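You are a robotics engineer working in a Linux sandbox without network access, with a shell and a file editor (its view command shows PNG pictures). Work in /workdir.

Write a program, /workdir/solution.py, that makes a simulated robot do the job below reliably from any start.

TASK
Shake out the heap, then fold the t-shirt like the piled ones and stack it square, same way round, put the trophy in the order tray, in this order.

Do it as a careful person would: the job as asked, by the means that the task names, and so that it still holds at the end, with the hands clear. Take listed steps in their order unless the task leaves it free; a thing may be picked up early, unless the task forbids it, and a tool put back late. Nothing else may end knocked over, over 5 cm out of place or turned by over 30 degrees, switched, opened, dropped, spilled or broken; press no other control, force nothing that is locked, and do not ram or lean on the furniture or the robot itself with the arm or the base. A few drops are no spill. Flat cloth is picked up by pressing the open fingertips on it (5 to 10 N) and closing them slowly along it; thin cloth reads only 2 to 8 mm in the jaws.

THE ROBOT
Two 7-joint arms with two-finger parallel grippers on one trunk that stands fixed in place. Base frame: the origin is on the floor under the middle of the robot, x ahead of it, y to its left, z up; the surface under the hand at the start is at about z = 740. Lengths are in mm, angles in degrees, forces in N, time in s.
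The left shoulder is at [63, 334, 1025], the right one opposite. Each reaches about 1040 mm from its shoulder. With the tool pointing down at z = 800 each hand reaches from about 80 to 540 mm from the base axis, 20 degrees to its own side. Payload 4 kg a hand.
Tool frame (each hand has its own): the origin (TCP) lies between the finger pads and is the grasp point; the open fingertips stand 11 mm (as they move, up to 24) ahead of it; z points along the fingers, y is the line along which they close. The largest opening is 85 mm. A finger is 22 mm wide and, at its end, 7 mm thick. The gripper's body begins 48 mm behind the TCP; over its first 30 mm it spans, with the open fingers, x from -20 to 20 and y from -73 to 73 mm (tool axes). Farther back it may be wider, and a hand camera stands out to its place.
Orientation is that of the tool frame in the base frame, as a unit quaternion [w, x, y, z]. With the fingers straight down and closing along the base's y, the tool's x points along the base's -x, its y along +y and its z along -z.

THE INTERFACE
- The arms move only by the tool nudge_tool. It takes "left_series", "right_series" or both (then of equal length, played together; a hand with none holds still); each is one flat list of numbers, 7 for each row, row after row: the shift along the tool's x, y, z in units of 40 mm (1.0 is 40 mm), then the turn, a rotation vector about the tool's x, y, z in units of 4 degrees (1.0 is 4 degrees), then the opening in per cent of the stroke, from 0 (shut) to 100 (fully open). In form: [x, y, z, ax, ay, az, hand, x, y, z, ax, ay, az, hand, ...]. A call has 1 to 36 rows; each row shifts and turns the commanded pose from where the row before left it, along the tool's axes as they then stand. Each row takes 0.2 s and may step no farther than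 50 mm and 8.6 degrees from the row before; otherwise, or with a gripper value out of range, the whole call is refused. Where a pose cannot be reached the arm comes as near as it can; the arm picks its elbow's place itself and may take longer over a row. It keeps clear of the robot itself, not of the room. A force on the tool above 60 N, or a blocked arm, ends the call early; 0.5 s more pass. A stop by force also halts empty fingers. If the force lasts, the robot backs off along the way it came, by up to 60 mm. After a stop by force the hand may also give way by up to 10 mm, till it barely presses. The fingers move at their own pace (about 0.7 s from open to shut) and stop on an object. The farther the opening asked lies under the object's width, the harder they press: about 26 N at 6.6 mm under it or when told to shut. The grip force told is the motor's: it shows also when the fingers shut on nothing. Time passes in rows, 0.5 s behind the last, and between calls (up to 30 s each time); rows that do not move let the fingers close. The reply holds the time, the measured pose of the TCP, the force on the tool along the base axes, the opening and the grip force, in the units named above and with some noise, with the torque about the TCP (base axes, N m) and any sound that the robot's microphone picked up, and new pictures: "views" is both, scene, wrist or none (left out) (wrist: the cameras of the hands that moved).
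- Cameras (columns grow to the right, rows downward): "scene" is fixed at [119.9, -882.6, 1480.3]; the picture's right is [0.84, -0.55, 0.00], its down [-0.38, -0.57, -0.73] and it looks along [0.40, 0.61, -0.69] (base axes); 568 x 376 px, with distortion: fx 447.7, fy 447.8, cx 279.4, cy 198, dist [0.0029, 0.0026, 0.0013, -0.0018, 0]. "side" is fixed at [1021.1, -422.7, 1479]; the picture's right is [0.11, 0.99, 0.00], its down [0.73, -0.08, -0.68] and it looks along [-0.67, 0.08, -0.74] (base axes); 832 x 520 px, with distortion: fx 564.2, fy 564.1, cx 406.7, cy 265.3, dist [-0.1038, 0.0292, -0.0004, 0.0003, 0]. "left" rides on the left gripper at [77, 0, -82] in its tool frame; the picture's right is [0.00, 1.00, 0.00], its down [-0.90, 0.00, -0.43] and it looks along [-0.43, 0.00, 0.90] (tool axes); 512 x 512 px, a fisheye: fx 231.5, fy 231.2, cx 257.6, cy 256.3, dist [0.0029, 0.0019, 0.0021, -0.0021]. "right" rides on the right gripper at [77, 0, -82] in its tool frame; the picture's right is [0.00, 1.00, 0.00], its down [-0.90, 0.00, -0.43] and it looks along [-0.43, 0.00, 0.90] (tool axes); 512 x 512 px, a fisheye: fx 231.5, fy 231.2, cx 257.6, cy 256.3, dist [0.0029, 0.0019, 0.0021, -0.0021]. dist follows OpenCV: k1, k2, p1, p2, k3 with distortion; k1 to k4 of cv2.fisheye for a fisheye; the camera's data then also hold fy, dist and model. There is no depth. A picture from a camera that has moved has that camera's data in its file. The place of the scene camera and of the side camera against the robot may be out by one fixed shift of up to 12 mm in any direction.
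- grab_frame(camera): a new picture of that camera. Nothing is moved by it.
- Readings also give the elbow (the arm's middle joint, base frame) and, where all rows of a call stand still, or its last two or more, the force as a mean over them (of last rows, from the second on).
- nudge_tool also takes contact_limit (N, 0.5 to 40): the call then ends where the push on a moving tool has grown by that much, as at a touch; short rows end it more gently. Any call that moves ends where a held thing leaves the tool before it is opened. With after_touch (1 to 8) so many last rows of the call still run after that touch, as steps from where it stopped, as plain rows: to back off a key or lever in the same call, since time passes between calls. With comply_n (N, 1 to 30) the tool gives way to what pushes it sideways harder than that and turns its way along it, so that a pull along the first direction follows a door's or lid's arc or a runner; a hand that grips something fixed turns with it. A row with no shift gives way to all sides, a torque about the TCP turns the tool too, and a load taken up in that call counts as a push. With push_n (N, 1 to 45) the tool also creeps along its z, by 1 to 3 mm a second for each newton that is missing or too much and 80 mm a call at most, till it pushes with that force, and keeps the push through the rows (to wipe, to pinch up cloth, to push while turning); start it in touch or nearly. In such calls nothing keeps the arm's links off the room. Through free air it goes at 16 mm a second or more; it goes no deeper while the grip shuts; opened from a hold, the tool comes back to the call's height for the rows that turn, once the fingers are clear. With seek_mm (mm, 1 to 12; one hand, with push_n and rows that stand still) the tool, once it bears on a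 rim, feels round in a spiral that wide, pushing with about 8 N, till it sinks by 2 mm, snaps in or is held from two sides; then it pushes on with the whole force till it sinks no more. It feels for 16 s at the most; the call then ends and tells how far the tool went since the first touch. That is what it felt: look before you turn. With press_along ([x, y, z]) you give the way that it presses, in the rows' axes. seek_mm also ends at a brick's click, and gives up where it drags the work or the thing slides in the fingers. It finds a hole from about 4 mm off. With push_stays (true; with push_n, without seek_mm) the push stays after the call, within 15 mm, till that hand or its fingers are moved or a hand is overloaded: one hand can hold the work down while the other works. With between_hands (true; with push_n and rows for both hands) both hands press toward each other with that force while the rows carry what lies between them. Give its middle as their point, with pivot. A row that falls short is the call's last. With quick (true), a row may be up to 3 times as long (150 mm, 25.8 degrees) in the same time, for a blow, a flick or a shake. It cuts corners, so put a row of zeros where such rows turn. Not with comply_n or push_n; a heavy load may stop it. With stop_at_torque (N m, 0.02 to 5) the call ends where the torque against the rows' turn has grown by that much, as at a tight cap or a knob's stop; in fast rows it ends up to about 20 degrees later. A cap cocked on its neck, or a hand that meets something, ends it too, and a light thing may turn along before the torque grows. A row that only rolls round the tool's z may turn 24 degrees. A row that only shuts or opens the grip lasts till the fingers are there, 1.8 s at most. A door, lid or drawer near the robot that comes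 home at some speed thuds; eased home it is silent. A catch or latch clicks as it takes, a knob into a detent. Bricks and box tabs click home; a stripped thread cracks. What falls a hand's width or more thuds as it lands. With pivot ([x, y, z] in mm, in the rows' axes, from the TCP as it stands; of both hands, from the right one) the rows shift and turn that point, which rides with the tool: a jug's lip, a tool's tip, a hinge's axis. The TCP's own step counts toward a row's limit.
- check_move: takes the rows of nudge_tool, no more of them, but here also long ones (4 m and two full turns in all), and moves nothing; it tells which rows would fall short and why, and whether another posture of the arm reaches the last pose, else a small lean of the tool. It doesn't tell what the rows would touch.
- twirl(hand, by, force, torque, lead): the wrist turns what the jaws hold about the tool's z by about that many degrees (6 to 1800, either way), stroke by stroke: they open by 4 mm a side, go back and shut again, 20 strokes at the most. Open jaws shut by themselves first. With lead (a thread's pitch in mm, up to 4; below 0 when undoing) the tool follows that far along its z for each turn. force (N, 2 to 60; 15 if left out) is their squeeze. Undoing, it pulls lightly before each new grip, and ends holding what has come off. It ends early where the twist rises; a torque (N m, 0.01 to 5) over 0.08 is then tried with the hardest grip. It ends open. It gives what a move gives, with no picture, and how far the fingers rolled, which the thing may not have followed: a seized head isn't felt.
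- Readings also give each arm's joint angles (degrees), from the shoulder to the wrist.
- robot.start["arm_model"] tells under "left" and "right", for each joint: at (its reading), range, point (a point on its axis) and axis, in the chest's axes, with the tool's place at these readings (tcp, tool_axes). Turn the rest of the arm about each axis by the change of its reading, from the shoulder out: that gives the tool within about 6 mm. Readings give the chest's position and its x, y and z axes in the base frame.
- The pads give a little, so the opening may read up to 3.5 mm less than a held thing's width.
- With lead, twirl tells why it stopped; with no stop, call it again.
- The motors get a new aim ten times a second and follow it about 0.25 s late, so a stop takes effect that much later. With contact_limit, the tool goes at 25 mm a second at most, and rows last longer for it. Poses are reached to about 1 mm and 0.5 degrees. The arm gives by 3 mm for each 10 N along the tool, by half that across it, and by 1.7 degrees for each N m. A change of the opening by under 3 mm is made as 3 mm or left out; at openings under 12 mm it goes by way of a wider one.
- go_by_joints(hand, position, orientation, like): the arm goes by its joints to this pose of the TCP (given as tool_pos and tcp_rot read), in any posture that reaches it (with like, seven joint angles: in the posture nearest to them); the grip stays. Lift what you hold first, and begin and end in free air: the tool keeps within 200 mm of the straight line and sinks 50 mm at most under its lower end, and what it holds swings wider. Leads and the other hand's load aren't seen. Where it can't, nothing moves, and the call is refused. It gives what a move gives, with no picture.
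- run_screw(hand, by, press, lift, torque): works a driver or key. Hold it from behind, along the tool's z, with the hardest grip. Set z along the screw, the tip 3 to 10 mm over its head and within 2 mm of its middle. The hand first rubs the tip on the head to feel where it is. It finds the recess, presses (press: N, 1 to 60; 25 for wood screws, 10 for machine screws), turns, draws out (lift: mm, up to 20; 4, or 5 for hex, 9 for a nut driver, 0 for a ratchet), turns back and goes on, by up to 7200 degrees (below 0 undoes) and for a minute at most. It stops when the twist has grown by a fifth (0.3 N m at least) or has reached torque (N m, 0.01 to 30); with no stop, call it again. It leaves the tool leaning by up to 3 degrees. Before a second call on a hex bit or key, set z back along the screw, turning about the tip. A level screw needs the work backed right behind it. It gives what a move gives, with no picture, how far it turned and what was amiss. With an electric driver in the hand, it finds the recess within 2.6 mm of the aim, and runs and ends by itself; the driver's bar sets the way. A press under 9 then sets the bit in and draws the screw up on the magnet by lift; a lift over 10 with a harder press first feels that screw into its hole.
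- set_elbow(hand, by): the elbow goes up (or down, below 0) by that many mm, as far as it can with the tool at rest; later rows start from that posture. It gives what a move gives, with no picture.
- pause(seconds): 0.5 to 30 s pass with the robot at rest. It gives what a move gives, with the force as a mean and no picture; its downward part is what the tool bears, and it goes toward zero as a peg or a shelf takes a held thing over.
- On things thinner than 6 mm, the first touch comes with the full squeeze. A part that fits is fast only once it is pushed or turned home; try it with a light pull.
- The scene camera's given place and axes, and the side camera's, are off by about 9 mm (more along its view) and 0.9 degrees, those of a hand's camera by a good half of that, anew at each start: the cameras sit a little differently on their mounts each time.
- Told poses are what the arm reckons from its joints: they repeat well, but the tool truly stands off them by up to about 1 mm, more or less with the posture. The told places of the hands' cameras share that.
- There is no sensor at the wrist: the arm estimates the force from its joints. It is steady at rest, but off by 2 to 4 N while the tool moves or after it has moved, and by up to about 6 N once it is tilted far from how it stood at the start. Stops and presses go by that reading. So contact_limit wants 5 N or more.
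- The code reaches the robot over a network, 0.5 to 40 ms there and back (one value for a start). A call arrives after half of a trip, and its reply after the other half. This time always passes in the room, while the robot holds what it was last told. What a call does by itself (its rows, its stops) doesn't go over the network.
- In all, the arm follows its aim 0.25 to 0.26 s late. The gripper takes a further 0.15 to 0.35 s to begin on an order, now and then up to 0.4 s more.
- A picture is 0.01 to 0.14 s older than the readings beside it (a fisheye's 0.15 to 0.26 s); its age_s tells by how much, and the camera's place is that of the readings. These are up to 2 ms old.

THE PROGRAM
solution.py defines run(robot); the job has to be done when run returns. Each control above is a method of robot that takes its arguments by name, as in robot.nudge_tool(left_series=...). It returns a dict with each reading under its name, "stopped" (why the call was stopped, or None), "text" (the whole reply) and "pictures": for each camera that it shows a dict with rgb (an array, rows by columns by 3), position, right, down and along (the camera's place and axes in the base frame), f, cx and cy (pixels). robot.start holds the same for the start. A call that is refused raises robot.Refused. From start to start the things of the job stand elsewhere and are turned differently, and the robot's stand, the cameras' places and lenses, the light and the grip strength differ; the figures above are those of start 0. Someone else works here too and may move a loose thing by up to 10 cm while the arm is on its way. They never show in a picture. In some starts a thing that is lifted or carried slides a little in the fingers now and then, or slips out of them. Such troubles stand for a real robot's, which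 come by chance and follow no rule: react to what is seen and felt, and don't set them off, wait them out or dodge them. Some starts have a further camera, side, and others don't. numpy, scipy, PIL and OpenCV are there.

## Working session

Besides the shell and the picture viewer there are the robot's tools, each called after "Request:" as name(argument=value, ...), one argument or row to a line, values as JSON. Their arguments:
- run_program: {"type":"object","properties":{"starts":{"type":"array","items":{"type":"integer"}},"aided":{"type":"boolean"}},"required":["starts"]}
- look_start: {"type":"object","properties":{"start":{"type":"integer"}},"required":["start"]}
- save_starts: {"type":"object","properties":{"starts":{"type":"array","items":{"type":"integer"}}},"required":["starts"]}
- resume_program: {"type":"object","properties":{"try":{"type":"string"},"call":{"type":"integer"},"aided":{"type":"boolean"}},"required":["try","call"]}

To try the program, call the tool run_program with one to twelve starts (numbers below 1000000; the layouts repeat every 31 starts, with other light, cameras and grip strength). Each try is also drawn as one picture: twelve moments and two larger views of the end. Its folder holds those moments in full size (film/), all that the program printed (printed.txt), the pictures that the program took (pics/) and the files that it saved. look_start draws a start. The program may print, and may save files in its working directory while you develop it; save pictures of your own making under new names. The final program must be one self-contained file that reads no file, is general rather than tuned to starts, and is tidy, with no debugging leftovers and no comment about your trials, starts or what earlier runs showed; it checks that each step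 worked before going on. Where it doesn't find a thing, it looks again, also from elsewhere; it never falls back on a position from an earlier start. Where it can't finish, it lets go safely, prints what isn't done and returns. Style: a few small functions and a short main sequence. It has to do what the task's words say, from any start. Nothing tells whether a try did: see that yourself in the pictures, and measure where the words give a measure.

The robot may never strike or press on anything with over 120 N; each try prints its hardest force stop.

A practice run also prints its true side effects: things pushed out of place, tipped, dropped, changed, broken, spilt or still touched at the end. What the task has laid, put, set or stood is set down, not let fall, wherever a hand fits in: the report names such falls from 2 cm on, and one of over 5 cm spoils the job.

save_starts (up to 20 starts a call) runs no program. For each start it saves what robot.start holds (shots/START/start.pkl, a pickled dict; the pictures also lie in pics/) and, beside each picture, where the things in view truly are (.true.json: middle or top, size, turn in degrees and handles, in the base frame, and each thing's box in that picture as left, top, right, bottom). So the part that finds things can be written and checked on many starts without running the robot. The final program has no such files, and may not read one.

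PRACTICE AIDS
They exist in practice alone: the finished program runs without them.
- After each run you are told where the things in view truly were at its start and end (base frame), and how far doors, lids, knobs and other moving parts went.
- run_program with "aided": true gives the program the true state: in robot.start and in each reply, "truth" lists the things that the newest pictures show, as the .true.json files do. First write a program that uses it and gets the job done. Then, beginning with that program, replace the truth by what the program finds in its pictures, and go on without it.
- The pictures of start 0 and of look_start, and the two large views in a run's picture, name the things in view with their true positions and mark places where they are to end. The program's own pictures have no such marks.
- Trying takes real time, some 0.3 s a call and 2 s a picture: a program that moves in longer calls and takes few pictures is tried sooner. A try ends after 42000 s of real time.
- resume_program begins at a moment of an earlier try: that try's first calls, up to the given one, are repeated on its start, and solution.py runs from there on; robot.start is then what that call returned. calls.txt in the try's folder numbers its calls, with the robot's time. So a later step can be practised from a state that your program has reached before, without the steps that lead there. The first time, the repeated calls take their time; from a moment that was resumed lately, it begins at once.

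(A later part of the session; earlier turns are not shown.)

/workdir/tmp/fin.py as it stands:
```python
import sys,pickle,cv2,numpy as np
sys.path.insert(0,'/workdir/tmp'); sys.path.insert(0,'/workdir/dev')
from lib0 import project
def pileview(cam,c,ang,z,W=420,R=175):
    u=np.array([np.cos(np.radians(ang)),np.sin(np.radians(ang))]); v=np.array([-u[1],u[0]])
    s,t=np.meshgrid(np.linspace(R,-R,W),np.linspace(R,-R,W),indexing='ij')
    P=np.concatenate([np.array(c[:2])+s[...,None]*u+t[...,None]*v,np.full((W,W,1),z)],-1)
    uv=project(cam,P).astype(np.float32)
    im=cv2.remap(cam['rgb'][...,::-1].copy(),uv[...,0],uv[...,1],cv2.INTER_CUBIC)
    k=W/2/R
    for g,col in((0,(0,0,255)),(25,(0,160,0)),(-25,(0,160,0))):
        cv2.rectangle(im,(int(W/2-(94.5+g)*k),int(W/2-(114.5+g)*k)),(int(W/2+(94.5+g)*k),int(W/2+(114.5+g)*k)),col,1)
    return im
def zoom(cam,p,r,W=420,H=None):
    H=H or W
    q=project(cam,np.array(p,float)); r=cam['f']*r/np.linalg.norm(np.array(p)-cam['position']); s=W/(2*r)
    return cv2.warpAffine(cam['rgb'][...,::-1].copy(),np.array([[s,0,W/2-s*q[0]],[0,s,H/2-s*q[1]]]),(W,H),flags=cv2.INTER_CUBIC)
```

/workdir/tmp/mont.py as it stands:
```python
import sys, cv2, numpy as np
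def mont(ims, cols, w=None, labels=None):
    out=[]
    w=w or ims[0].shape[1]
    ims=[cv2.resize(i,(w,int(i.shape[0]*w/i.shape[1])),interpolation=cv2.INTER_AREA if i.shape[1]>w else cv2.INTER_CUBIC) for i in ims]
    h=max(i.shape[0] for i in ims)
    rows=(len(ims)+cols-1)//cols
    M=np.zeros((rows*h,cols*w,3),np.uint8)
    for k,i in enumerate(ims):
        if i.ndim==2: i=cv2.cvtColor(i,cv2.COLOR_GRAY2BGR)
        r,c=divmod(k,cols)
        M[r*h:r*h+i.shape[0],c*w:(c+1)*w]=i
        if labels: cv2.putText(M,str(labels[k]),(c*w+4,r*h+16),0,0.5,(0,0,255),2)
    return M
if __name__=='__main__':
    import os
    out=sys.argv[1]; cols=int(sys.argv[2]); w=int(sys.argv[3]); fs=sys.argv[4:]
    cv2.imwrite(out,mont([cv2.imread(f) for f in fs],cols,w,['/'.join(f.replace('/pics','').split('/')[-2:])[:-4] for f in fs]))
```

```bash
cd /workdir; cat src/e_steps.py
```

```text
# ---------------------------------------------------------------- finding the things

def search(arms, hand, finder, height, places, z=330.0):
    """Find a thing from the first of the places that shows it, then look at it from straight above.

    With no hand named, the nearer one looks while the other keeps out of the way.
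    """
    failure = Trouble('a thing did not keep its place')
    for place in places:
        try:
            for _ in range(4):
                nearer, other = HANDS if place[1] > 0 else HANDS[::-1]
                if not hand:
                    arms.jump(other, PARK[other])
                thing = finder(Map(arms.look(hand or nearer, np.asarray(place, float), z), height))
                if norm(thing.centre - place) < 45:
                    return thing
                place = thing.centre
        except Trouble as trouble:
            failure = trouble
    raise failure


def calibrate(arms, hand, finder, height, place):
    """Seen from three places and two opposite sides, a thing that lies still tells how the hand's camera sits."""
    for _ in range(3):
        views = [Map(arms.look(hand, place + [ahead, 0], yaw=yaw), height) for ahead, yaw in ((75, 270), (0, 90), (-75, 270))]
        far, turned, place = (finder(view).centre for view in views)
        eye = views[2].camera['position']
        creep = (far - place) / (views[0].camera['position'][0] - eye[0])
        shift = np.append((turned - (far + place) / 2) / 2, (eye[2] - TABLE - height) * creep[0] / (1 - creep[0]))
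        if abs(creep[0]) < 0.09 and abs(creep[1]) < 0.04 and norm(shift[:2]) < 22:
            arms.camera_shift[hand] += arms.pose(hand)[1].T @ shift
            return


class Table:
    """Where the things are, and the lane between them in which the shirt is folded."""

    def __init__(self, arms):
        self.arms = arms
        arms.jump('right', PARK['right'])
        calibrate(arms, 'left', find_pile, PILE_HEIGHT, self.see_pile().centre)
        self.see_pile(self.pile.centre)
        arms.jump('left', PARK['left'])
        calibrate(arms, 'right', find_tray, TRAY_HEIGHT - 2, self.see_tray().centre)
        self.see_tray(self.tray.centre)
        self.see_trophy()
        self.collar_x = max(330.0, find_edge(Map(arms.look('right', np.array([480.0, -100.0])), 0.0)) + 14)
        self.choose_lane()

    def see_pile(self, *places):
        self.pile = search(self.arms, 'left', find_pile, PILE_HEIGHT, [*places, *LEFT_VIEWS])
        return self.pile

    def see_tray(self, *places):
        self.tray = search(self.arms, 'right', find_tray, TRAY_HEIGHT - 2, [*places, *RIGHT_VIEWS])
        return self.tray

    def see_trophy(self, *places):
        self.trophy = search(self.arms, 'right', find_trophy, TROPHY_HEIGHT - 2, [*places, *RIGHT_VIEWS])
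        return self.trophy

    def things(self):
        """The pile's board, the pile, the tray and the trophy, each as a box with its height."""
        board = Box(self.pile.at(7, -3), self.pile.angle, FOLDED_LENGTH + 58, FOLDED_WIDTH + 36)
        return [(board, 8.0), (self.pile, PILE_HEIGHT + 10), (self.tray, TRAY_HEIGHT),
                (Box(self.trophy.centre, 0.0, 56.0, 56.0), TROPHY_HEIGHT)]

    def choose_lane(self):
        def rim(box, _):
            corners = box.corners()
            points = np.linspace(corners, np.roll(corners, 1, 0), 20).reshape(-1, 2)
            return points[:, 1], np.where(np.abs(points[:, 0] - self.collar_x - 135) < 70, 215.0, 168.0)

        left = np.subtract(*rim(*self.things()[0])).min()
        right = max(np.add(*rim(*thing)).max() for thing in self.things()[2:])
        room = min(25.0, (left - right) / 2)
        self.lane = np.array([self.collar_x + 222, np.clip(-90.0, right + room, left - room)])
        self.left_end = min(left + 160, self.lane[1] + 150)

    def see_shirt(self, height=6.0):
        return search(self.arms, None, lambda view: find_shirt(view, self.things()), height,
                      [self.lane, (680, 330), (680, -100), (620, 500)], z=320.0)


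# ---------------------------------------------------------------- shaking out

def shake(arms):
    jerks = [{hand: arms.goal[hand] + [0, 0, rise, 0, 0, 0, 0] for hand in HANDS} for rise in (45, 45, -22, -22, 0)]
    arms.carry(*jerks, pace=140.0)


def lay_across(arms, table, span, path):
    """Lay the hanging shirt down across the lane; the path gives y, from the lane's left edge, and z."""
    arms.carry(*(abreast(np.array([table.lane[0] - 35, table.left_end + y]), z, span, -90, vee=10) for y, z in path))


def fetch(arms, table, end):
    """The left hand pulls a corner of the heap round the far side of the pile, toward the right hand."""
    way = unit(bearing([table.pile.corners(18)[:, 0].max() + 60 - end[0], -260.0]))
    arms.pinch({'left': aim(end, 6, 180, (0, 0))}, 40, hover=125.0)
    arms.carry({'left': aim(end + 30 * way, 70)}, {'left': aim(end + 220 * way, 70)}, {'left': aim(end + 270 * way, 12)})


def spread(arms, table, shirt, tips, depth):
    """Lift the shirt by two of its tips, stretch it between the hands, shake it and lay it down; tell where they lie."""
    left, right = (inside(shirt, tip, depth) for tip in tips)
    if (left - right) @ unit(70) < 0:
        left, right = right, left
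    if norm(right - SHOULDER['right'][:2]) > 850:
        return fetch(arms, table, right)
    angle, span = bearing(left - right) - 90, norm(left - right)
    spots, middle = {'left': left, 'right': right}, table.lane - [70, 0]
    turns = {hand: easier_yaw(hand, spots[hand], level_yaw(hand, spots[hand], angle + 125), -90 - angle) - angle
             for hand in HANDS}
    arms.pinch({hand: aim(spots[hand], 6, angle + turns[hand], (0, 0)) for hand in HANDS}, 40, hover=125.0)
    arms.carry({hand: aim(z=120) for hand in HANDS},
               abreast((left + right + middle) / 3, 450, span, angle, turns, vee=10),
               *(abreast(middle, 450, span, a, turns, vee=10) for a in np.linspace(angle, -90, 4)))
    arms.carry(abreast(middle, 450, max(span, 400), -90, vee=10), contact_limit=6.0)
    span = norm((arms.goal['left'] - arms.goal['right'])[:2]) - (30 if arms.reply['stopped'] else 5)
    arms.carry(abreast(middle, 400, span, -90, vee=10))
    shake(arms)
    lay_across(arms, table, span, ((130, 400), (105, 345), (-20, 235), (-105, 130), (-195, 45), (-270, 14)))
    return np.array([arms.goal[hand][:2] for hand in HANDS])


def hang_by_hem(arms, table, hem, face_up):
    """Lift the shirt by its hem, shake it, and lay it face down along the lane if the hands can turn so."""
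    angle = wrap(hem.angle + 180 * face_up)
    along_lane = abs(angle) < 115
    angle, final = (angle, 0.0) if along_lane else (wrap(angle + 180), -90.0)
    span = hem.width - 40
    spots = abreast(hem.at(-12), 6, span, angle)
    turns = {hand: easier_yaw(hand, spots[hand], angle + 90, final - angle) - angle for hand in HANDS}
    arms.pinch(abreast(hem.at(-12), 6, span, angle, turns), 40)
    arms.carry(abreast(hem.at(-50), 130, span, 0.75 * angle + 0.25 * final, turns, vee=15),
               abreast(table.lane - [50, 0], 440, span, 0.3 * angle + 0.7 * final, turns, vee=10),
               abreast(table.lane - [50, 0], 460, span, final, turns))
    shake(arms)
    if along_lane:
        arms.carry(*(abreast(np.array([table.collar_x + x, table.lane[1]]), z, span, 0.0)
                     for x, z in ((22, 430), (37, 380), (172, 200), (312, 70), (412, 12))))
    else:
        lay_across(arms, table, span, ((-280, 450), (-280, 300), (-210, 130), (-100, 45), (-20, 14)))
    return along_lane


def shake_out(arms, table):
    """Work the shirt until it lies flat and face down in the lane, its collar toward the robot."""
    hung, laid, failures = False, None, 0
    for _ in range(SHAKES):
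        try:
            shirt = table.see_shirt()
        except Trouble:
            draw_off_pile(arms, table)
            shirt = table.see_shirt()
        hem = find_hem(shirt)
        if hem and lies_flat(shirt, hem, table.lane):
            return body_width(shirt, hem)
        try:
            depth = 24 + arms.deeper(11)
            if not hem or failures > 1:
                hung, laid = False, spread(arms, table, shirt, next_tips(shirt, laid), depth)
            elif hung and shirt.printed < 500 and not shows_collar(shirt, hem):
                sleeves = [corner(shirt.outline, hem.angle + way) for way in (100, -100)]
                hung, laid = False, spread(arms, table, shirt, sleeves, depth)
            else:
                hung, laid = hang_by_hem(arms, table, hem, shirt.printed > 3000), None
            failures = 0
        except Trouble:
            hung, laid, failures = False, None, failures + 1
            put_down(arms, table)
        arms.withdraw()
    raise Trouble('the shirt did not come to lie flat')


def draw_off_pile(arms, table):
    """Take back a shirt that lies badly on the pile."""
    arms.pinch({'left': aim(table.pile.at(-70), PILE_HEIGHT + 30, 180, (0, 0))}, 60, hover=60.0)
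    arms.carry({'left': aim(z=450)})
    put_down(arms, table)
    arms.withdraw()
    table.see_pile(table.pile.centre)


def put_down(arms, table):
    """Lay a shirt that is still held along the lane, with one hand."""
    hand, other = HANDS if 'left' in arms.holding() else HANDS[::-1]
    if hand in arms.holding() and arms.goal[hand][2] > TABLE + 40:
        arms.grip([other], 50)
        arms.move({other: PARK[other]}, slack=80.0)
        arms.move(*({hand: aim(table.lane + [x, 0], z, lean=(0, 0))}
                    for x, z in ((170, 450), (150, 380), (0, 180), (-170, 12))), slack=80.0)


# ---------------------------------------------------------------- folding

def fold_side(arms, table, side, width):
    """Fold the left (1) or right (-1) side in, one hand at the sleeve and one at the hem."""
    near, far = HANDS[::-1] if side > 0 else HANDS
    shirt = table.see_shirt()
    crease = find_crease(shirt, side, width)
    along, out = crease.local(cells(shirt)).T * [[1], [side]]
    inward, depth, spots, arcs, excess = -side * unit(crease.angle + 90), 11 + arms.deeper(5), {}, {}, {}
    for hand, place in ((near, 100), (far, crease.length - 28)):
        edge = np.argmax(out - 0.6 * np.abs(along - place))
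        start = crease.at(along[edge], side * (out[edge] - depth))
        radius = (width - FOLDED_WIDTH) / 2 if hand == near else out[edge] - depth - 8
        lean = side * np.clip(8 + 0.07 * side * start[1], 22, 42)
        spots[hand] = aim(start, 6, 180 + 90 * side, (0, lean)) if hand == near else aim(start, 6, 180, (0, 0))
        arcs[hand] = [aim(start + radius * (1 - np.cos(t)) * inward, 10 + 3 * t + 0.7 * radius * np.sin(t))
                      for t in np.linspace(0, np.pi, 7)[1:]]
    arms.pinch(spots, 33)
    arms.carry(*({hand: arcs[hand][k] for hand in HANDS} for k in range(6)), pace=30.0)
    for hand, (start, end) in ((near, (20, 200)), (far, (crease.length - 90, crease.length))):
        view = Map(arms.picture(hand), 10.0)
        along, out = crease.local(view.xy[view.warm]).T * [[1], [side]]
        rim = out[(along > start) & (along < end) & (out > -30) & (out < 45)]
        excess[hand] = np.clip(np.percentile(rim, 95), -8, 25) if len(rim) else 0.0
    arms.carry({hand: aim(arms.goal[hand][:2] + 2 * excess[hand] * inward, 17) for hand in HANDS}, pace=15.0)
    arms.withdraw(30)


def see_folded(table, lengths, height):
    """The folded shirt's box and its far end, if its length lies between those two and it is square."""
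    shirt = table.see_shirt(height)
    box = along_middle(shirt)
    if not (lengths[0] < box.length < lengths[1] and abs(box.width - FOLDED_WIDTH) < 24
            and shirt.area > 0.75 * box.length * box.width):
        raise Trouble('the fold is not square')
    return box, far_end(shirt, box)


def fold_across(arms, table):
    """Lay the hem on the collar."""
    strip, hem = see_folded(table, (395, 475), 16.0)
    crease = FOLDED_LENGTH + 10 - strip.length / 2
    radius = strip.length / 2 - 16 - crease

    def over(place, z):
        return abreast(place, z, max(hem.width - 36, 90), strip.angle, CAMERAS_OUT, vee=12)

    arms.pinch(over(hem.at(-15 - arms.deeper(5)), 12), 46, push=8.0)
    arms.carry(*(over(strip.at(crease + radius * np.cos(t)), 8 + 150 * np.sin(t) + 25 * t / np.pi)
                 for t in np.radians([20, 45, 70, 95, 120, 145, 165, 178])), pace=35.0)
    arms.withdraw(30)


def stack(arms, table):
    """Lift the folded shirt by its fold and lay it from the pile's far edge on, so that it turns face up."""
    pile = table.see_pile(table.pile.centre)
    fold = see_folded(table, (FOLDED_LENGTH - 40, FOLDED_LENGTH + 25), 18.0)[1]

    def over(box, along, z, **rest):
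        return abreast(box.at(along), z, max(fold.width - 44, 100), box.angle, CAMERAS_OUT, vee=12, **rest)

    edge, top = FOLDED_LENGTH / 2, PILE_HEIGHT
    arms.pinch(over(fold, -DEPTH - arms.deeper(3), 28, tilt=TILT), OPEN, push=10.0, least=2.5)
    arms.carry(over(fold, -50, 110), over(fold, -130, top + 250), over(pile, edge + 45, top + 250), pace=35.0)
    arms.carry(*(over(pile, edge - back, top + z)
                 for back, z in ((-42, 182), (10, 180), (55, 148), (110, 95), (160, 52), (198, 26))), pace=25.0)
    arms.move(over(pile, 6 - edge, top + 26, grip=60), over(pile, -17 - edge, top + 34), pace=5.0)
    arms.withdraw(60)


def check_stack(arms, table):
    """The new top shirt has to show its print where the old one did, and no cloth may stand out from the pile."""
    arms.park()
    camera, pile = arms.look('left', table.pile.centre), table.pile
    top, view = find_pile(Map(camera, PILE_HEIGHT + 30)), Map(camera, PILE_HEIGHT + 4)
    outline = pile.local(first(view.nearest_first(blobs(view.coloured, 20000)), 'pile').outline)
    overhang = np.abs(outline).max(0) - np.array([pile.length, pile.width]) / 2
    if abs(wrap(top.angle - pile.angle)) > 8 or norm(top.centre - pile.at(8)) > 25 or (overhang > (26, 22)).any():
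        raise Trouble('the shirt does not lie square on the pile')


def fold_and_stack(arms, table):
    width = shake_out(arms, table)
    for step, *details in ((fold_side, -1, width), (fold_side, 1, width), (fold_across,), (stack,)):
        persist(3, Missed, step, arms, table, *details)
    check_stack(arms, table)


# ---------------------------------------------------------------- the trophy

def take_trophy(arms, table):
    """Grip the trophy by its cup, after a last look from just above it."""
    arms.move({'right': aim(table.trophy.centre, TROPHY_HEIGHT + 20, 180, (0, 0), 100)})
    if norm(find_trophy(Map(arms.picture('right'), TROPHY_HEIGHT - 2)).centre - table.trophy.centre) > 13:
        raise Missed('the trophy was moved')
    arms.move({'right': aim(z=TROPHY_HEIGHT - 35)}, contact_limit=8.0)
    arms.grip(['right'], 43.0)
    arms.carry({'right': aim(z=TROPHY_HEIGHT + 11)})


def near_tray(arms, table):
    """Bring the trophy just short of the tray, and tell where the tray's middle is now."""
    for _ in range(4):
        arms.carry({'right': aim(table.tray.centre - [80, 0])})
        expected, table.tray = table.tray, find_tray(Map(arms.picture('right'), TRAY_HEIGHT - 2))
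        if norm(table.tray.centre - expected.centre) < 15:
            return table.tray.centre
    raise Trouble('the tray did not keep its place')


def set_down(arms, place):
    if arms.holding():
        arms.move({'right': aim(place)})
        arms.move({'right': aim(z=TROPHY_HEIGHT - 45)}, contact_limit=6.0)
    arms.withdraw(100)


def place_trophy(arms, table):
    arms.park()
    likely = [table.trophy.centre]
    for _ in range(6):
        trophy, tray = table.see_trophy(*likely), table.see_tray(table.tray.centre)
        if (np.abs(tray.local(trophy.centre)) < np.array([tray.length, tray.width]) / 2 - 25).all():
            return
        try:
            take_trophy(arms, table)
            set_down(arms, near_tray(arms, table))
        except Trouble as trouble:
            print('Trying again:', trouble)
            set_down(arms, trophy.centre)
        likely = [table.tray.centre, trophy.centre]
    raise Trouble('the trophy is not in the tray')


# ---------------------------------------------------------------- the job

def persist(tries, kind, step, arms, table, *details):
    """Do a step; after trouble of that kind, lay down what is held and do it anew."""
    for left in reversed(range(tries)):
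        try:
            return step(arms, table, *details)
        except kind as trouble:
            put_down(arms, table)
            arms.withdraw()
            if not left:
                raise
            print('Trying again:', trouble)


def run(robot):
    arms, to_do = Arms(robot), ['fold and stack the t-shirt', 'put the trophy in the order tray']
    try:
        table = Table(arms)
        persist(ROUNDS, Trouble, fold_and_stack, arms, table)
        to_do.pop(0)
        place_trophy(arms, table)
    except (Trouble, robot.Refused) as trouble:
        print(f'Not done: {"; ".join(to_do)} ({trouble})')
```

```bash
cd /workdir; cat dev.sh mk.sh; cat dev/b1.py dev/res.py dev/log.py; ls dev tmp | head -150; ls runs | tail -30
```

```text
#!/bin/bash
cd /workdir; ./mk.sh src/a_head.py src/b_arms.py src/c_see.py src/d_shirt.py src/e_steps.py dev/log.py "$@"
#!/bin/bash
cat "$@" > /workdir/solution.py; python3 -m py_compile /workdir/solution.py; python3 /workdir/tmp/names.py; date
SHAKES, ROUNDS = 6, 1
_stack = stack
def stack(arms, table):
    global TILT, OPEN, DEPTH
    TILT, OPEN, DEPTH = ((-10, 65, 6), (-14, 50, 3))[int(table.tray.centre[1] * 10) % 2]
    dlog('VARIANT', TILT, OPEN, DEPTH)
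    _stack(arms, table)
def _staged_carry(self, *ways, **o):
    _carry(self, *ways, **o)
    if traceback.extract_stack()[-2].name == 'stack': snap(self, 'stack', ('scene', 'left', 'right'))
Arms.carry = _staged_carry
_check = check_stack
def check_stack(arms, table):
    try: _check(arms, table)
    except Trouble: pass
    profile(arms, 'right', table.pile.centre - [0, 60], 'profile')


# ======== resume helpers
_q = [0]
def snap(arms, tag, cams=('side', 'scene')):
    pics, truth = {}, []
    for c in cams:
        try: r = arms.robot.grab_frame(camera=c)
        except Exception: continue
        pics[c] = dict(r['pictures'][c]); truth = r.get('truth') or truth
    _q[0] += 1
    pickle.dump({'pics': pics, 'truth': truth, 'tag': tag}, open(f'q{_q[0]:02d}.pkl', 'wb'))
    dlog(f'<q{_q[0]:02d} {tag}>', *[str({k: v for k, v in t.items() if k in ('own_corners', 'neck', 'top_z')}).replace('.0', '') for t in truth if t['name'].startswith('printed')])
def known(robot, pile, tray, trophy, shifts):
    arms = Arms(robot)
    for h in HANDS:
        arms.camera_shift[h] = np.array(shifts[h], float)
        if arms.width(h) < 80: arms.goal[h][6] = 0.0 if arms.width(h) < 10 else arms.width(h) / 0.85
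    table = Table.__new__(Table); table.arms = arms
    table.pile = Box(np.array(pile[:2], float), *pile[2:]); table.tray = Box(np.array(tray[:2], float), *tray[2:])
    table.trophy = Blob(None, None, np.array(trophy, float), 1400)
    table.collar_x = 330.0
    table.choose_lane()
    return arms, table
S85 = dict(pile=(482, 242, 15.1, 225, 190), tray=(545, -358, 15.4, 160, 120), trophy=(390, -393), shifts={'left': (-3, -1, 0), 'right': (-12, -2, 0)})
STAGE = [False]
_carry = Arms.carry
def _staged_carry(self, *ways, **o):
    if not STAGE[0]: return _carry(self, *ways, **o)
    name = traceback.extract_stack()[-2].name
    step = STAGE[0]
    for k in range(0, len(ways), step):
        _carry(self, *ways[k:k + step], **o)
        snap(self, f'{name} {k + step}', ('scene', 'side'))
Arms.carry = _staged_carry
def profile(arms, hand, xy, tag):
    """a low look from the side"""
    s = SIDE[hand]
    arms.park()
    arms.jump(hand, aim(np.array(xy) + [0, s * 140], 110, 180 - 90 * s, (0, -s * 35)))
    arms.reply = arms.robot.pause(seconds=0.5)
    snap(arms, tag, ('side', 'scene', hand))
    arms.move({hand: aim(z=250)})


# ======== development logging (not part of the final program)
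import builtins, pickle, time, traceback
def dlog(*a):
    with open('log.txt', 'a') as f:
        builtins.print(*a, file=f)
def print(*a):
    dlog('== PRINT', *a); builtins.print(*a)
np.set_printoptions(precision=0, suppress=True, linewidth=200)
T0 = time.time()
import sys; sys.path.insert(0, '/workdir/tmp')
import arm as _arm
def _state(self, tag):
    l = self.reply
    dlog(f"[{tag}] t={l['time_s']:.1f} real={time.time()-T0:.0f} {l['stopped'] or ''}", *(f"| {h[0]} {(self.measured(h,0)[:3]-[0,0,TABLE]).round().astype(int).tolist()} F{np.round(l[h+'_wrist_force']).astype(int).tolist()} w{l[h+'_gripper_width']} J{np.round(l[h+'_joint angles']).astype(int).tolist()}".replace(', ', ',') for h in HANDS), (lambda A, B: f'| c{_arm.clear(A, B)[0]:.0f} sw{_arm.swivel(A):.0f},{-_arm.swivel(B):.0f}')(*(_arm.fk(h, l[h+'_joint angles']) for h in HANDS)))
def _wrap_play(f):
    def g(self, rows, **o):
        f(self, rows, **o)
        names = [fr.name for fr in traceback.extract_stack()[:-1] if fr.name not in ('g', 'move', 'carry')]
        _state(self, names[-1] + f' {len(next(iter(rows.values())))}r')
        if 'short' in self.reply['text'] or 'reach' in self.reply['text']: dlog('   TEXT', [x for x in self.reply['text'].split('\n') if 'short' in x or 'reach' in x])
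    return g
Arms.play = _wrap_play(Arms.play)
_count = [0]
TRUTH = {}
def _picture(self, hand):
    self.reply = self.robot.pause(seconds=0.5)
    r = self.robot.grab_frame(camera=hand)
    camera = dict(r['pictures'][hand])
    camera['position'] = camera['position'] + self.pose(hand)[1] @ self.camera_shift[hand]
    _count[0] += 1
    pickle.dump({'pics': {hand: camera}, 'truth': r.get('truth') or []}, open(f'p{_count[0]:02d}.pkl', 'wb'))
    for t in r.get('truth') or []:
        if not (t['name'].startswith('folded') and t['centre'][2] < 765): TRUTH[t['name'].split()[0]] = t
    dlog(f"<p{_count[0]:02d} {hand} t={self.reply['time_s']:.1f} real={time.time()-T0:.0f}>")
    return camera
Arms.picture = _picture
def _trace(name, show=None):
    f = globals()[name]
    def g(*a, **k):
        if not show: dlog('==', name, *[x for x in a if isinstance(x, (int, float, bool, np.floating, np.bool_))])
        try:
            r = f(*a, **k)
        except Exception as e:
            dlog('!!', name, repr(e)[:300]); raise
        if show: dlog('   ', name, show(r))
        return r
    globals()[name] = g
_box = lambda b: b and f'{b.centre} {b.angle:.1f} {b.length:.0f}x{b.width:.0f}'
_tr = lambda k: {x: v for x, v in TRUTH.get(k, {}).items() if x in ('centre', 'top', 'yaw', 'own_corners', 'neck', 'top_z')}
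for _n in ('spread', 'fetch', 'hang_by_hem', 'put_down', 'draw_off_pile', 'fold_side', 'fold_across', 'stack', 'check_stack', 'take_trophy', 'near_tray'):
    _trace(_n)
_trace('find_pile', lambda b: f"{_box(b)} {_tr('folded')}")
_trace('find_tray', lambda b: f"{_box(b)} {_tr('order')}")
_trace('find_trophy', lambda b: f"{b.centre} {b.area} {roundness(b):.2f} {_tr('trophy')}")
_trace('find_shirt', lambda b: f"{b.centre} area {b.area} print {b.printed} box {_box(square_up(b.outline, 0.0))} {_tr('printed')}".replace('.0,', ',').replace('.0]', ']'))
_trace('find_hem', _box)
_trace('lies_flat', str)
_choose = Table.choose_lane
def _choose2(self):
    _choose(self); dlog('lane', self.lane, 'collar_x', self.collar_x, 'left_end', round(self.left_end), 'shift', self.arms.camera_shift)
Table.choose_lane = _choose2
_run = run
def run(robot):
    jump = robot.go_by_joints
    try:
        _run(robot)
        dlog('END OK')
    except Exception:
        dlog('END EXC', traceback.format_exc()[-900:])
    for hand, place in (('right', TRUTH.get('order', {}).get('top', (560, -430))), ('left', TRUTH.get('folded', {}).get('centre', (480, 200)))):
        try:
            a = Arms(robot); a.reply = robot.pause(seconds=0.5); a.goal = {h: a.measured(h, 100.0) for h in HANDS}
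            if min(a.goal[h][2] for h in HANDS) > TABLE + 150: a.look(hand, np.array(place[:2], float), 250.0)
        except Exception as e:
            dlog('final look', repr(e))
dev:
act.py
b1.py
core.py
dry.py
e1.py
e2.py
e3.py
e4.py
e5.py
e6.py
e7.py
e8.py
lib0.py
log.py
r1.py
r2.py
r3.py
r4.py
r5.py
r6.py
res.py
x1.py

tmp:
__pycache__
a.jpg
arm.py
b.jpg
brief.sh
c.jpg
c.py
col.py
cs.py
dbg.py
e.py
ed1.py
ed2.py
ed3.py
ed4.py
ed5.py
ed6.py
edge.py
f.py
fin.py
g.py
h.py
k.py
lane.py
lay.py
mock.py
mont.py
names.py
nk.py
o.py
pin.py
pl.py
plan.py
plan2.py
pp.py
q.py
s.py
sub.py
summ2.py
t1.py
t2.py
t3.py
t4.py
t5.py
t6.py
v.py
w.py
z.py
z2.py
028_start73
028_start75
028_start76
029_start117
030_start75
031_start75
032_start42
032_start44
032_start45
032_start47
032_start48
032_start49
032_start50
032_start51
032_start56
032_start57
032_start58
032_start72
033_start44
033_start45
033_start48
033_start49
033_start57
033_start59
033_start60
033_start78
033_start79
033_start80
033_start81
033_start82
```

```bash
cd /workdir; cat tmp/sub.py tmp/brief.sh tmp/w.py tmp/cs.py tmp/z2.py tmp/g.py tmp/pin.py tmp/nk.py tmp/q.py
```

```text
def sub(f,*pairs):
    f='/workdir/'+f; s=open(f).read()
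    for a,b in zip(pairs[::2],pairs[1::2]):
        assert a in s,(f,a); s=s.replace(a,b,1)
    open(f,'w').write(s)
#!/bin/bash
for d in /workdir/runs/$1_start*; do echo "#### $d"; grep -E '^(==|!!|END|lane|   TEXT)|Trouble:|Error' $d/log.txt | cut -c1-${2:-170} | tr '\n' ';' | sed 's/== //g'; echo; done
import sys,re,glob
for d in sorted(glob.glob(f'/workdir/runs/{sys.argv[1]}_start*')):
    out=d.split('start')[1].rjust(5); st=None
    for l in open(d+'/log.txt'):
        if l.startswith('VARIANT') and 'V' not in out: out+=' V'+l[8:].strip()
        if l.startswith('== ') and 'PRINT' not in l and 'put_down' not in l: st=l.split()[1]
        if l.startswith('[pinch') and ' w' in l and st in('fold_across','stack'):
            m=re.findall(r'[lr] \[(-?\d+),(-?\d+),(-?\d+)\] F\[.*?,(-?\d+)\] w([\d.]+)',l)
            if float(m[0][4])<15: out+=f' | {st[:2]} '+' '.join(f'z{a[2]} F{a[3]} w{a[4]}' for a in m)
        if l.startswith('!!') and 'Missed' not in l: out+=' !!'+l.split()[1]
    print(out)
import sys,pickle,glob
sys.path.insert(0,'/workdir/tmp')
exec(''.join(open(f'/workdir/src/{f}.py').read() for f in ('a_head','b_arms','c_see','d_shirt','e_steps')))
np.set_printoptions(precision=0,suppress=True,linewidth=200)
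for d in sorted(sum((glob.glob(f'/workdir/runs/{r}_start*') for r in sys.argv[1:]),[])):
    on=False
    for l in open(d+'/log.txt'):
        if l.startswith('== check_stack'): on=True
        if l.startswith('<p') and on:
            on=False; P=pickle.load(open(f'{d}/{l[1:].split()[0]}.pkl','rb')); cam=P['pics']['left']
            t=max((t for t in P['truth'] if t['name'].startswith('folded')),key=lambda t:t['centre'][2]); T=Box(np.array(t['centre'][:2]),t['yaw']+90,229,189)
            s=[t for t in P['truth'] if t['name'].startswith('printed')][0]
            try: top=find_pile(Map(cam,78.)); tp=f'{T.local(top.centre)} {wrap(top.angle-T.angle):5.1f}'
            except Trouble: tp='no print'
            v=Map(cam,52.); L=T.local(v.nearest_first(blobs(v.coloured,20000))[0].outline)
            print(d[-12:].rjust(12),tp,'sil',L.min(0),L.max(0),'neck',T.local(np.array(s['neck'][:2])),int(s['neck'][2]-788),'own',*T.local(np.array(s['own_corners'])[:,:2]),'top',int(s['top_z']-788),s['lies_open'])
# z2.py RUN W: top and scene views of the final piles
import sys,pickle,glob,cv2,numpy as np
sys.path.insert(0,'/workdir/tmp'); sys.path.insert(0,'/workdir/dev')
from fin import pileview, zoom
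from mont import mont
ims=[];lab=[];W=int(sys.argv[2])
for d in sorted(glob.glob(f'/workdir/runs/{sys.argv[1]}_start*')):
    if not glob.glob(d+'/q*.pkl') or len(sys.argv)>3 and d.split('start')[1] not in sys.argv[3:]: continue
    P=pickle.load(open(sorted(glob.glob(d+'/p*.pkl'))[-1],'rb')); Q=pickle.load(open(sorted(glob.glob(d+'/q*.pkl'))[-1],'rb'))
    t=max((t for t in P['truth'] if t['name'].startswith('folded')),key=lambda t:t['centre'][2]); c=t['centre']
    ims+=[pileview(P['pics']['left'],c[:2],t['yaw']+90,798,W,150),zoom(Q['pics']['right'],[c[0],c[1],790],160,W)]; lab+=[d.split('start')[1],'']
cv2.imwrite('/workdir/tmp/a.jpg',mont(ims,6 if W<300 else 4,W,lab))
# g.py RUN cols width [starts]: per stacking: T, strip, packet, pile
import sys,pickle,re,glob,cv2,numpy as np
sys.path.insert(0,'/workdir/tmp'); sys.path.insert(0,'/workdir/dev')
from fin import pileview
from v import top
from mont import mont
num=lambda s:[float(x) for x in re.findall(r'-?\d+\.?\d*',s)]
def rounds(d):
    L=open(d+'/log.txt').read().split('\n'); R=[]; stage=None; pic=None; pile=None; last=None
    for l in L:
        if l.startswith('<p'): pic=l[1:].split()[0]
        if l.startswith('== fold_side -1') and stage!='fsR': R.append({}); stage='fsR'
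        elif l.startswith('== fold_side 1'): stage='fsL'
        elif l.startswith('== ') and not l.startswith('== fold_side') and 'PRINT' not in l and 'put_down' not in l: stage=l.split()[1]
        if l.startswith('    find_shirt') and stage in('fsR','fsL','fold_across','stack'): R[-1][stage]=(pic,num(l.split('box')[1].split('{')[0]))
        if l.startswith('    find_pile') and stage=='stack': pile=num(l.split('{')[0])
        if stage=='check_stack' and l.startswith('<p') and 'pile' not in R[-1]: R[-1]['pile']=(pic,pile)
    return R
if __name__=='__main__':
  cols,w=int(sys.argv[2]),int(sys.argv[3]); kinds=sys.argv[4].split(','); ims=[];lab=[]
  for a in sys.argv[5:] or [d.split('start')[1] for d in sorted(glob.glob(f'/workdir/runs/{sys.argv[1]}_start*'))]:
    s,*sel=a.split(':'); d=f'/workdir/runs/{sys.argv[1]}_start{s}'
    for k,r in enumerate(rounds(d)):
        if sel and str(k) not in sel[0]: continue
        if kinds[-1] not in r and not sel: continue
        for kind in kinds:
            if kind not in r: ims.append(np.zeros((w,w,3),np.uint8)); lab.append(''); continue
            n,b=r[kind]; P=pickle.load(open(f'{d}/{n}.pkl','rb')); cam=list(P['pics'].values())[0]
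            if kind=='pile': ims.append(pileview(cam,b[:2],b[2],803,w,160))
            elif kind=='stack': ims.append(pileview(cam,b[:2],b[2],762,w,160))
            else: ims.append(top(P,list(P['pics'])[0],b[0]-260,b[0]+260,b[1]-260,b[1]+260,520/w,748)[::-1,::-1].copy())
            lab.append(f'{s}.{k} {n} {b[3]:.0f}x{b[4]:.0f}')
  cv2.imwrite('/workdir/tmp/a.jpg',mont(ims,cols,w,lab))
# pin.py RUN stage starts: picture before each pinch of a stage with the jaws drawn
import sys,pickle,re,cv2,numpy as np
sys.path.insert(0,'/workdir/tmp'); sys.path.insert(0,'/workdir/dev')
from fin import pileview
from lib0 import project
from mont import mont
ims=[];lab=[];W=290;R=120
for a in sys.argv[2:]:
    s,stage,n=a.split(':'); d=f'/workdir/runs/{sys.argv[1]}_start{s}'; on=False;k=0
    for l in open(d+'/log.txt'):
        if l.startswith('== ') and 'PRINT' not in l: on=l.split()[1]==stage
        if l.startswith('<p'): pic=l[1:].split()[0]
        if on and l.startswith('[pinch 5r') and k<int(n):
            k+=1; m=re.findall(r'[lr] \[(-?\d+),(-?\d+),(-?\d+)\] F\[.*?\] w([\d.]+)',l); p=np.array(m,float); c=p[:,:2].mean(0)-[50,0]
            cam=list(pickle.load(open(f'{d}/{pic}.pkl','rb'))['pics'].values())[0]
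            x,y=np.meshgrid(c[0]+np.linspace(R,-R,W),c[1]+np.linspace(R,-R,W),indexing='ij')
            uv=project(cam,np.dstack([x,y,x*0+755])).astype(np.float32)
            im=cv2.remap(cam['rgb'][...,::-1].copy(),uv[...,0],uv[...,1],cv2.INTER_CUBIC); h=27 if stage=='stack' else 17
            px=lambda q:(int(W/2-(q[1]-c[1])*W/2/R),int(W/2-(q[0]-c[0])*W/2/R))
            for q in p: cv2.rectangle(im,px(q[:2]+[h,11]),px(q[:2]-[h,11]),(255,0,0),1)
            ims.append(im); lab.append(f'{s} {pic} w{p[0,3]} {p[1,3]}')
cv2.imwrite('/workdir/tmp/a.jpg',mont(ims,5,W,lab))
import sys,pickle,glob
sys.path.insert(0,'/workdir/tmp')
from g import rounds
exec(''.join(open(f'/workdir/src/{f}.py').read() for f in ('a_head','b_arms','c_see','d_shirt','e_steps')))
np.set_printoptions(precision=0,suppress=True,linewidth=200)
def load(d,n,h):
    P=pickle.load(open(f'{d}/{n}.pkl','rb')); cam=list(P['pics'].values())[0]; o=[]
    for t in P['truth']:
        if t['name'].startswith('shirt board'): o.append((Box(np.array(t['centre'][:2]),t['yaw']+90,285,225),8))
        if t['name'].startswith('folded'): o.append((Box(np.array(t['centre'][:2]),t['yaw']+90,229,189),58))
        if t['name'].startswith('order') and 'centre' in t: o.append((Box(np.array(t['centre'][:2]),t['yaw']+90,160,120),30))
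        if t['name'].startswith('trophy'): o.append((Box(np.array(t['centre'][:2]),0,56,56),90))
    return find_shirt(Map(cam,h),o or [(Box(np.zeros(2),0,1,1),1)]),[t for t in P['truth'] if t['name'].startswith('printed')][0]
def tips(s,a): 
    l,r=corner(s.outline,a+168),corner(s.outline,a+192); return (l+r)/2,norm(l-r)
def midline(s):
    p=cells(s); b=Box.around(p,0.0)
    for _ in range(2):
        q=b.local(p); q=q[np.abs(q[:,0])<b.length/2-35]; b=Box.around(p,b.angle+np.degrees(np.polyfit(*q.T,1)[0]))
    return b
if __name__=='__main__':
  for d in sorted(sum((glob.glob(f'/workdir/runs/{r}_start*') for r in sys.argv[1:]),[])):
    for r in rounds(d)[:1]:
        out=d[-8:]
        for k,side in (('fsR',-1),('fsL',1)):
            if k not in r: continue
            s,t=load(d,r[k][0],6.); c=find_crease(s,side,322,0); c=c._replace(angle=c.angle+side*TAPER); m,w=tips(s,c.angle)
            out+=f" | a{c.angle:5.1f} neck {c.local(np.array(t['neck'][:2]))[1]:4.0f} est {c.local(m)[1]:4.0f} w{w:4.0f}"
        for k,h in (('fold_across',12.),('stack',18.)):
            if k not in r: continue
            s,t=load(d,r[k][0],h); b=midline(s); m,w=tips(s,b.angle)
            out+=f" | a{b.angle:5.1f} (sq{square_up(s.outline,0.).angle:5.1f}) {b.length:.0f}x{b.width:.0f} neck {b.local(np.array(t['neck'][:2]))[1]:4.0f}"
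        print(out)
# q.py RUNDIR cols width cam x,y,z,r first last [step]: zoomed crops of staged pictures
import sys,pickle,cv2,numpy as np
sys.path.insert(0,'/workdir/tmp'); sys.path.insert(0,'/workdir/dev')
from fin import zoom
from mont import mont
d,cols,w=sys.argv[1],int(sys.argv[2]),int(sys.argv[3]); ims=[];lab=[]
for a in sys.argv[4:]:
    cam,g,sel=a.split(':')
    for n in eval('list('+sel+')'):
        P=pickle.load(open(f'/workdir/runs/{d}/q{n:02d}.pkl','rb'))
        c=P['pics'].get(cam)
        if c is None: ims.append(np.zeros((w,w,3),np.uint8))
        elif g: v=[float(x) for x in g.split(',')]; ims.append(zoom(c,v[:3],v[3],w))
        else: ims.append(c['rgb'][...,::-1].copy())
        lab.append(f"{n} {P['tag']}")
cv2.imwrite('/workdir/tmp/a.jpg',mont(ims,cols,w,lab))
```

```bash
cd /workdir; python3 tmp/w.py 033; python3 tmp/w.py 032; python3 tmp/w.py 018; python3 tmp/cs.py 033; python3 tmp/pin.py 033 44:stack:1 81:stack:1 79:stack:1 57:stack:1 45:stack:1 48:stack:1 49:stack:1 59:stack:1 60:stack:1 78:stack:1
```

```text
   44 | fo z9 F8 w2.3 z6 F7 w3.5 V-10 65 6 | st z10 F8 w0.0 z14 F10 w4.7 | st z10 F9 w0.0 z13 F8 w2.7 | st z10 F9 w0.0 z14 F7 w3.1
   45 | fo z8 F7 w3.7 z6 F8 w2.8 V-14 50 3 | st z12 F10 w4.3 z13 F8 w8.1
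   48 | fo z8 F8 w4.0 z7 F8 w5.6 V-10 65 6 | st z13 F10 w3.6 z10 F10 w5.2 !!check_stack
   49 | fo z8 F7 w2.0 z4 F8 w4.4 V-10 65 6 | st z11 F10 w5.6 z12 F9 w4.4
   57 | fo z8 F7 w5.9 z7 F8 w4.5 V-14 50 3 | st z8 F10 w2.0 z9 F10 w4.5 | st z9 F10 w2.0 z9 F9 w3.6 | st z12 F9 w3.1 z10 F10 w3.1 !!check_stack
   59 | fo z8 F7 w1.5 z7 F8 w1.5 V-10 65 6 | st z13 F9 w3.5 z12 F9 w5.5
   60 | fo z8 F8 w3.6 z6 F8 w3.6 V-14 50 3 | st z16 F9 w3.1 z14 F8 w3.1
   78 | fo z8 F8 w2.7 z5 F8 w6.2 V-10 65 6 | st z9 F11 w5.9 z10 F10 w5.9
   79 | fo z8 F6 w2.5 z6 F8 w2.5 V-14 50 3 | st z9 F10 w2.0 z10 F10 w0.0 | st z11 F9 w3.6 z9 F10 w0.0 | st z9 F10 w3.9 z9 F9 w0.0
   80 | fo z8 F8 w2.1 z6 F8 w3.6 V-10 65 6 | st z14 F10 w6.1 z9 F10 w2.9 !!check_stack
   81 | fo z9 F7 w3.1 z6 F8 w3.5 V-10 65 6 | st z10 F9 w0.0 z13 F10 w3.5 | st z10 F10 w0.0 z11 F9 w4.7 | st z11 F10 w0.0 z11 F9 w4.3
   82 | fo z6 F7 w2.0 z6 F8 w3.2 V-10 65 6 | st z10 F9 w4.8 z8 F9 w6.5
   42 | fo z8 F6 w2.5 z6 F8 w2.9 V30.0 | st z12 F9 w6.1 z8 F9 w5.0 !!check_stack
   44 | fo z9 F5 w2.0 z7 F7 w2.3 V30.0 | st z10 F8 w0.0 z9 F10 w3.1 | st z8 F10 w0.0 z9 F10 w1.6 | st z8 F8 w0.0 z8 F9 w0.0
   45 | fo z8 F7 w2.5 z6 F8 w2.8 V30.0 | st z11 F9 w4.7 z10 F11 w5.6 !!check_stack !!find_trophy
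   47 | fo z9 F7 w1.5 z4 F9 w2.4 V20.0 | st z11 F9 w5.3 z11 F8 w4.8
   48 | fo z7 F8 w2.4 z7 F8 w4.8 V20.0 | st z9 F9 w0.0 z9 F10 w1.6 | st z8 F9 w0.0 z9 F10 w0.0 | st z16 F2 w0.0 z15 F1 w0.0
   49 | fo z7 F7 w0.0 z6 F7 w2.8 | fo z6 F7 w0.0 z6 F7 w3.2 | fo z7 F7 w0.0 z5 F8 w3.2
   50 | fo z6 F8 w1.1 z5 F8 w4.1 V20.0 | st z10 F9 w0.0 z10 F9 w5.5 | st z10 F9 w1.9 z11 F9 w4.8 !!check_stack
   51 | fo z8 F6 w2.9 z7 F8 w3.1 V30.0 | st z13 F9 w5.7 z12 F9 w3.9 !!check_stack
   56 | fo z8 F7 w2.7 z5 F8 w4.4 V20.0 | st z11 F8 w5.3 z9 F10 w6.0
   57 | fo z8 F7 w2.8 z4 F9 w3.9 V20.0 | st z10 F10 w0.0 z8 F10 w2.8 | st z9 F10 w0.0 z8 F9 w1.7 | st z19 F2 w0.0 z17 F1 w0.0
   58 | fo z10 F6 w2.5 z8 F8 w4.0 V20.0 | st z13 F8 w4.0 z11 F9 w4.8
   72 | fo z9 F7 w2.1 z7 F8 w2.3 V30.0 | st z13 F8 w3.9 z10 F10 w5.2
  100
  105 !!find_shirt | fo z6 F8 w1.9 z6 F8 w3.6 | st z12 F9 w4.3 z11 F9 w4.0
  125 !!find_shirt | fo z7 F7 w0.0 z5 F8 w3.2 !!fold_across
  341 !!find_shirt !!find_shirt !!find_shirt
   40
   52 !!find_shirt | fo z8 F7 w1.6 z7 F8 w2.3 | st z12 F9 w5.2 z11 F9 w4.8
   53 | fo z7 F8 w2.0 z4 F9 w7.3 | st z11 F10 w4.8 z8 F10 w7.6
   77 !!find_shirt !!find_shirt | fo z7 F7 w2.5 z6 F8 w6.5 | st z10 F9 w2.2 z11 F8 w6.5
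   85 | fo z6 F8 w3.2 z6 F8 w3.6 | st z11 F9 w3.2 z10 F10 w2.3
   86 !!find_shirt !!fetch !!spread !!find_shirt !!fetch !!spread !!find_shirt !!fetch !!spread !!find_shirt !!fetch !!spread !!find_shirt !!fetch !!spread !!find_shirt !!fetch !!spread
   92 | fo z8 F8 w1.7 z4 F7 w3.1 | st z10 F10 w4.3 z8 F13 w1.9
   95 | fo z6 F8 w2.4 z5 F8 w4.0 | st z11 F9 w5.3 z10 F9 w4.8
/033_start45 [17. -8.]  -3.7 sil [-121. -109.] [135. 117.] neck [109. -22.] 1 own [87. 56.] [ 87. -27.] [  4. -71.] [38. 59.] top 39 0.3
/033_start48 [18. -6.]  -3.9 sil [-122. -109.] [135. 129.] neck [111. -10.] 1 own [97. 94.] [ 76. -18.] [ 18. -58.] [51. 21.] top 36 0.3
/033_start49 [13.  3.]   1.2 sil [-124. -105.] [135. 116.] neck [105.   3.] 1 own [74. 34.] [ 73. -20.] [ 26. -62.] [35. 59.] top 43 0.28
/033_start57 [ 8. -6.]   1.0 sil [-123. -121.] [136. 117.] neck [108. -14.] 2 own [104.  79.] [ 98. -71.] [ 11. -90.] [35. 64.] top 38 0.3
/033_start59 [17. -7.]  -3.6 sil [-122. -106.] [136. 114.] neck [112. -11.] 1 own [66. 59.] [ 44. -27.] [ 26. -81.] [47. 54.] top 43 0.29
/033_start60 [27. 12.]   6.3 sil [-121. -103.] [134. 116.] neck [119.  16.] -6 own [82. 75.] [73.  9.] [ 44. -41.] [32. 52.] top 42 0.26
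/033_start78 [15.  3.]  -2.1 sil [-123. -105.] [135. 104.] neck [103.  -1.] 1 own [81. 53.] [ 79. -29.] [ -2. -31.] [ 9. 42.] top 39 0.27
/033_start80 [12. 13.]   4.7 sil [-124. -120.] [136. 106.] neck [118.   8.] 2 own [70. 19.] [ 96. -79.] [ 27. -94.] [28. 54.] top 44 0.3
/033_start82 [3. 7.]   2.4 sil [-128. -106.] [135. 116.] neck [99.  6.] 1 own [75. 30.] [ 47. -37.] [  7. -75.] [18. 74.] top 45 0.29
```

View /workdir/tmp/a.jpg

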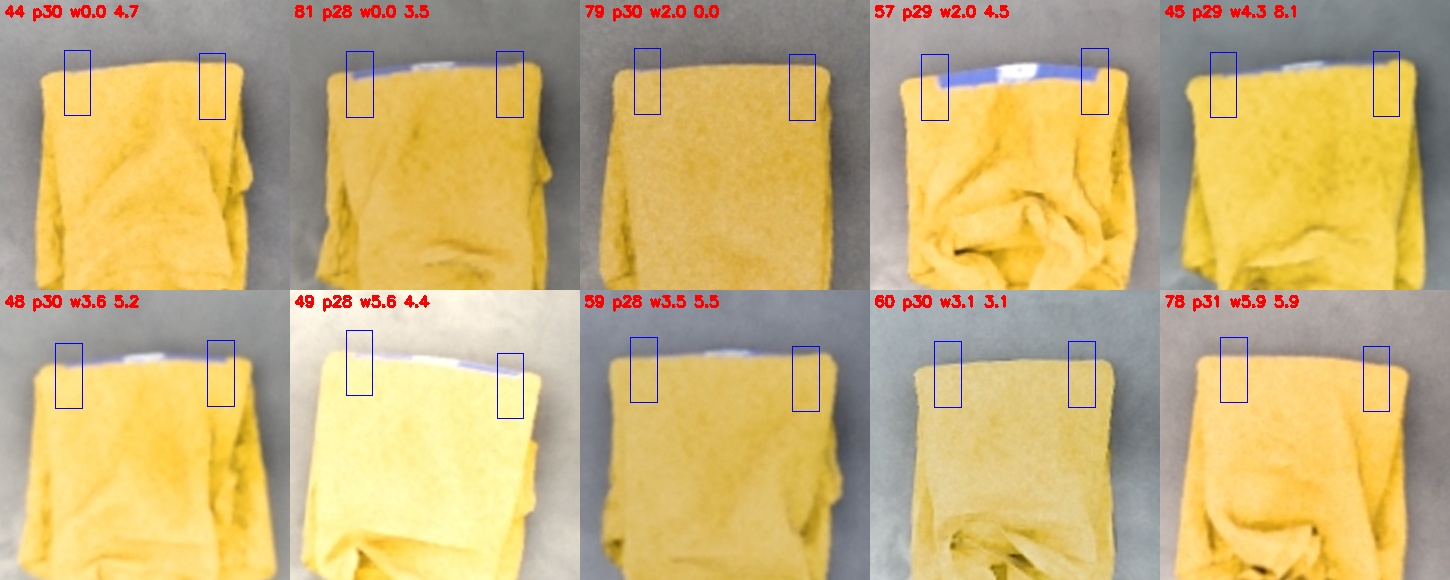

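```bash
cd /workdir; python3 tmp/g.py 033 4 370 fsR,fsL,fold_across,stack 44 81 57 80; python3 tmp/nk.py 033 2>&1 | tail -14
```

```text
Traceback (most recent call last):
  File "/workdir/tmp/nk.py", line 27, in <module>
    s,t=load(d,r[k][0],6.); c=find_crease(s,side,322,0); c=c._replace(angle=c.angle+side*TAPER); m,w=tips(s,c.angle)
                              ~~~~~~~~~~~^^^^^^^^^^^^^^
TypeError: find_crease() takes 3 positional arguments but 4 were given
```

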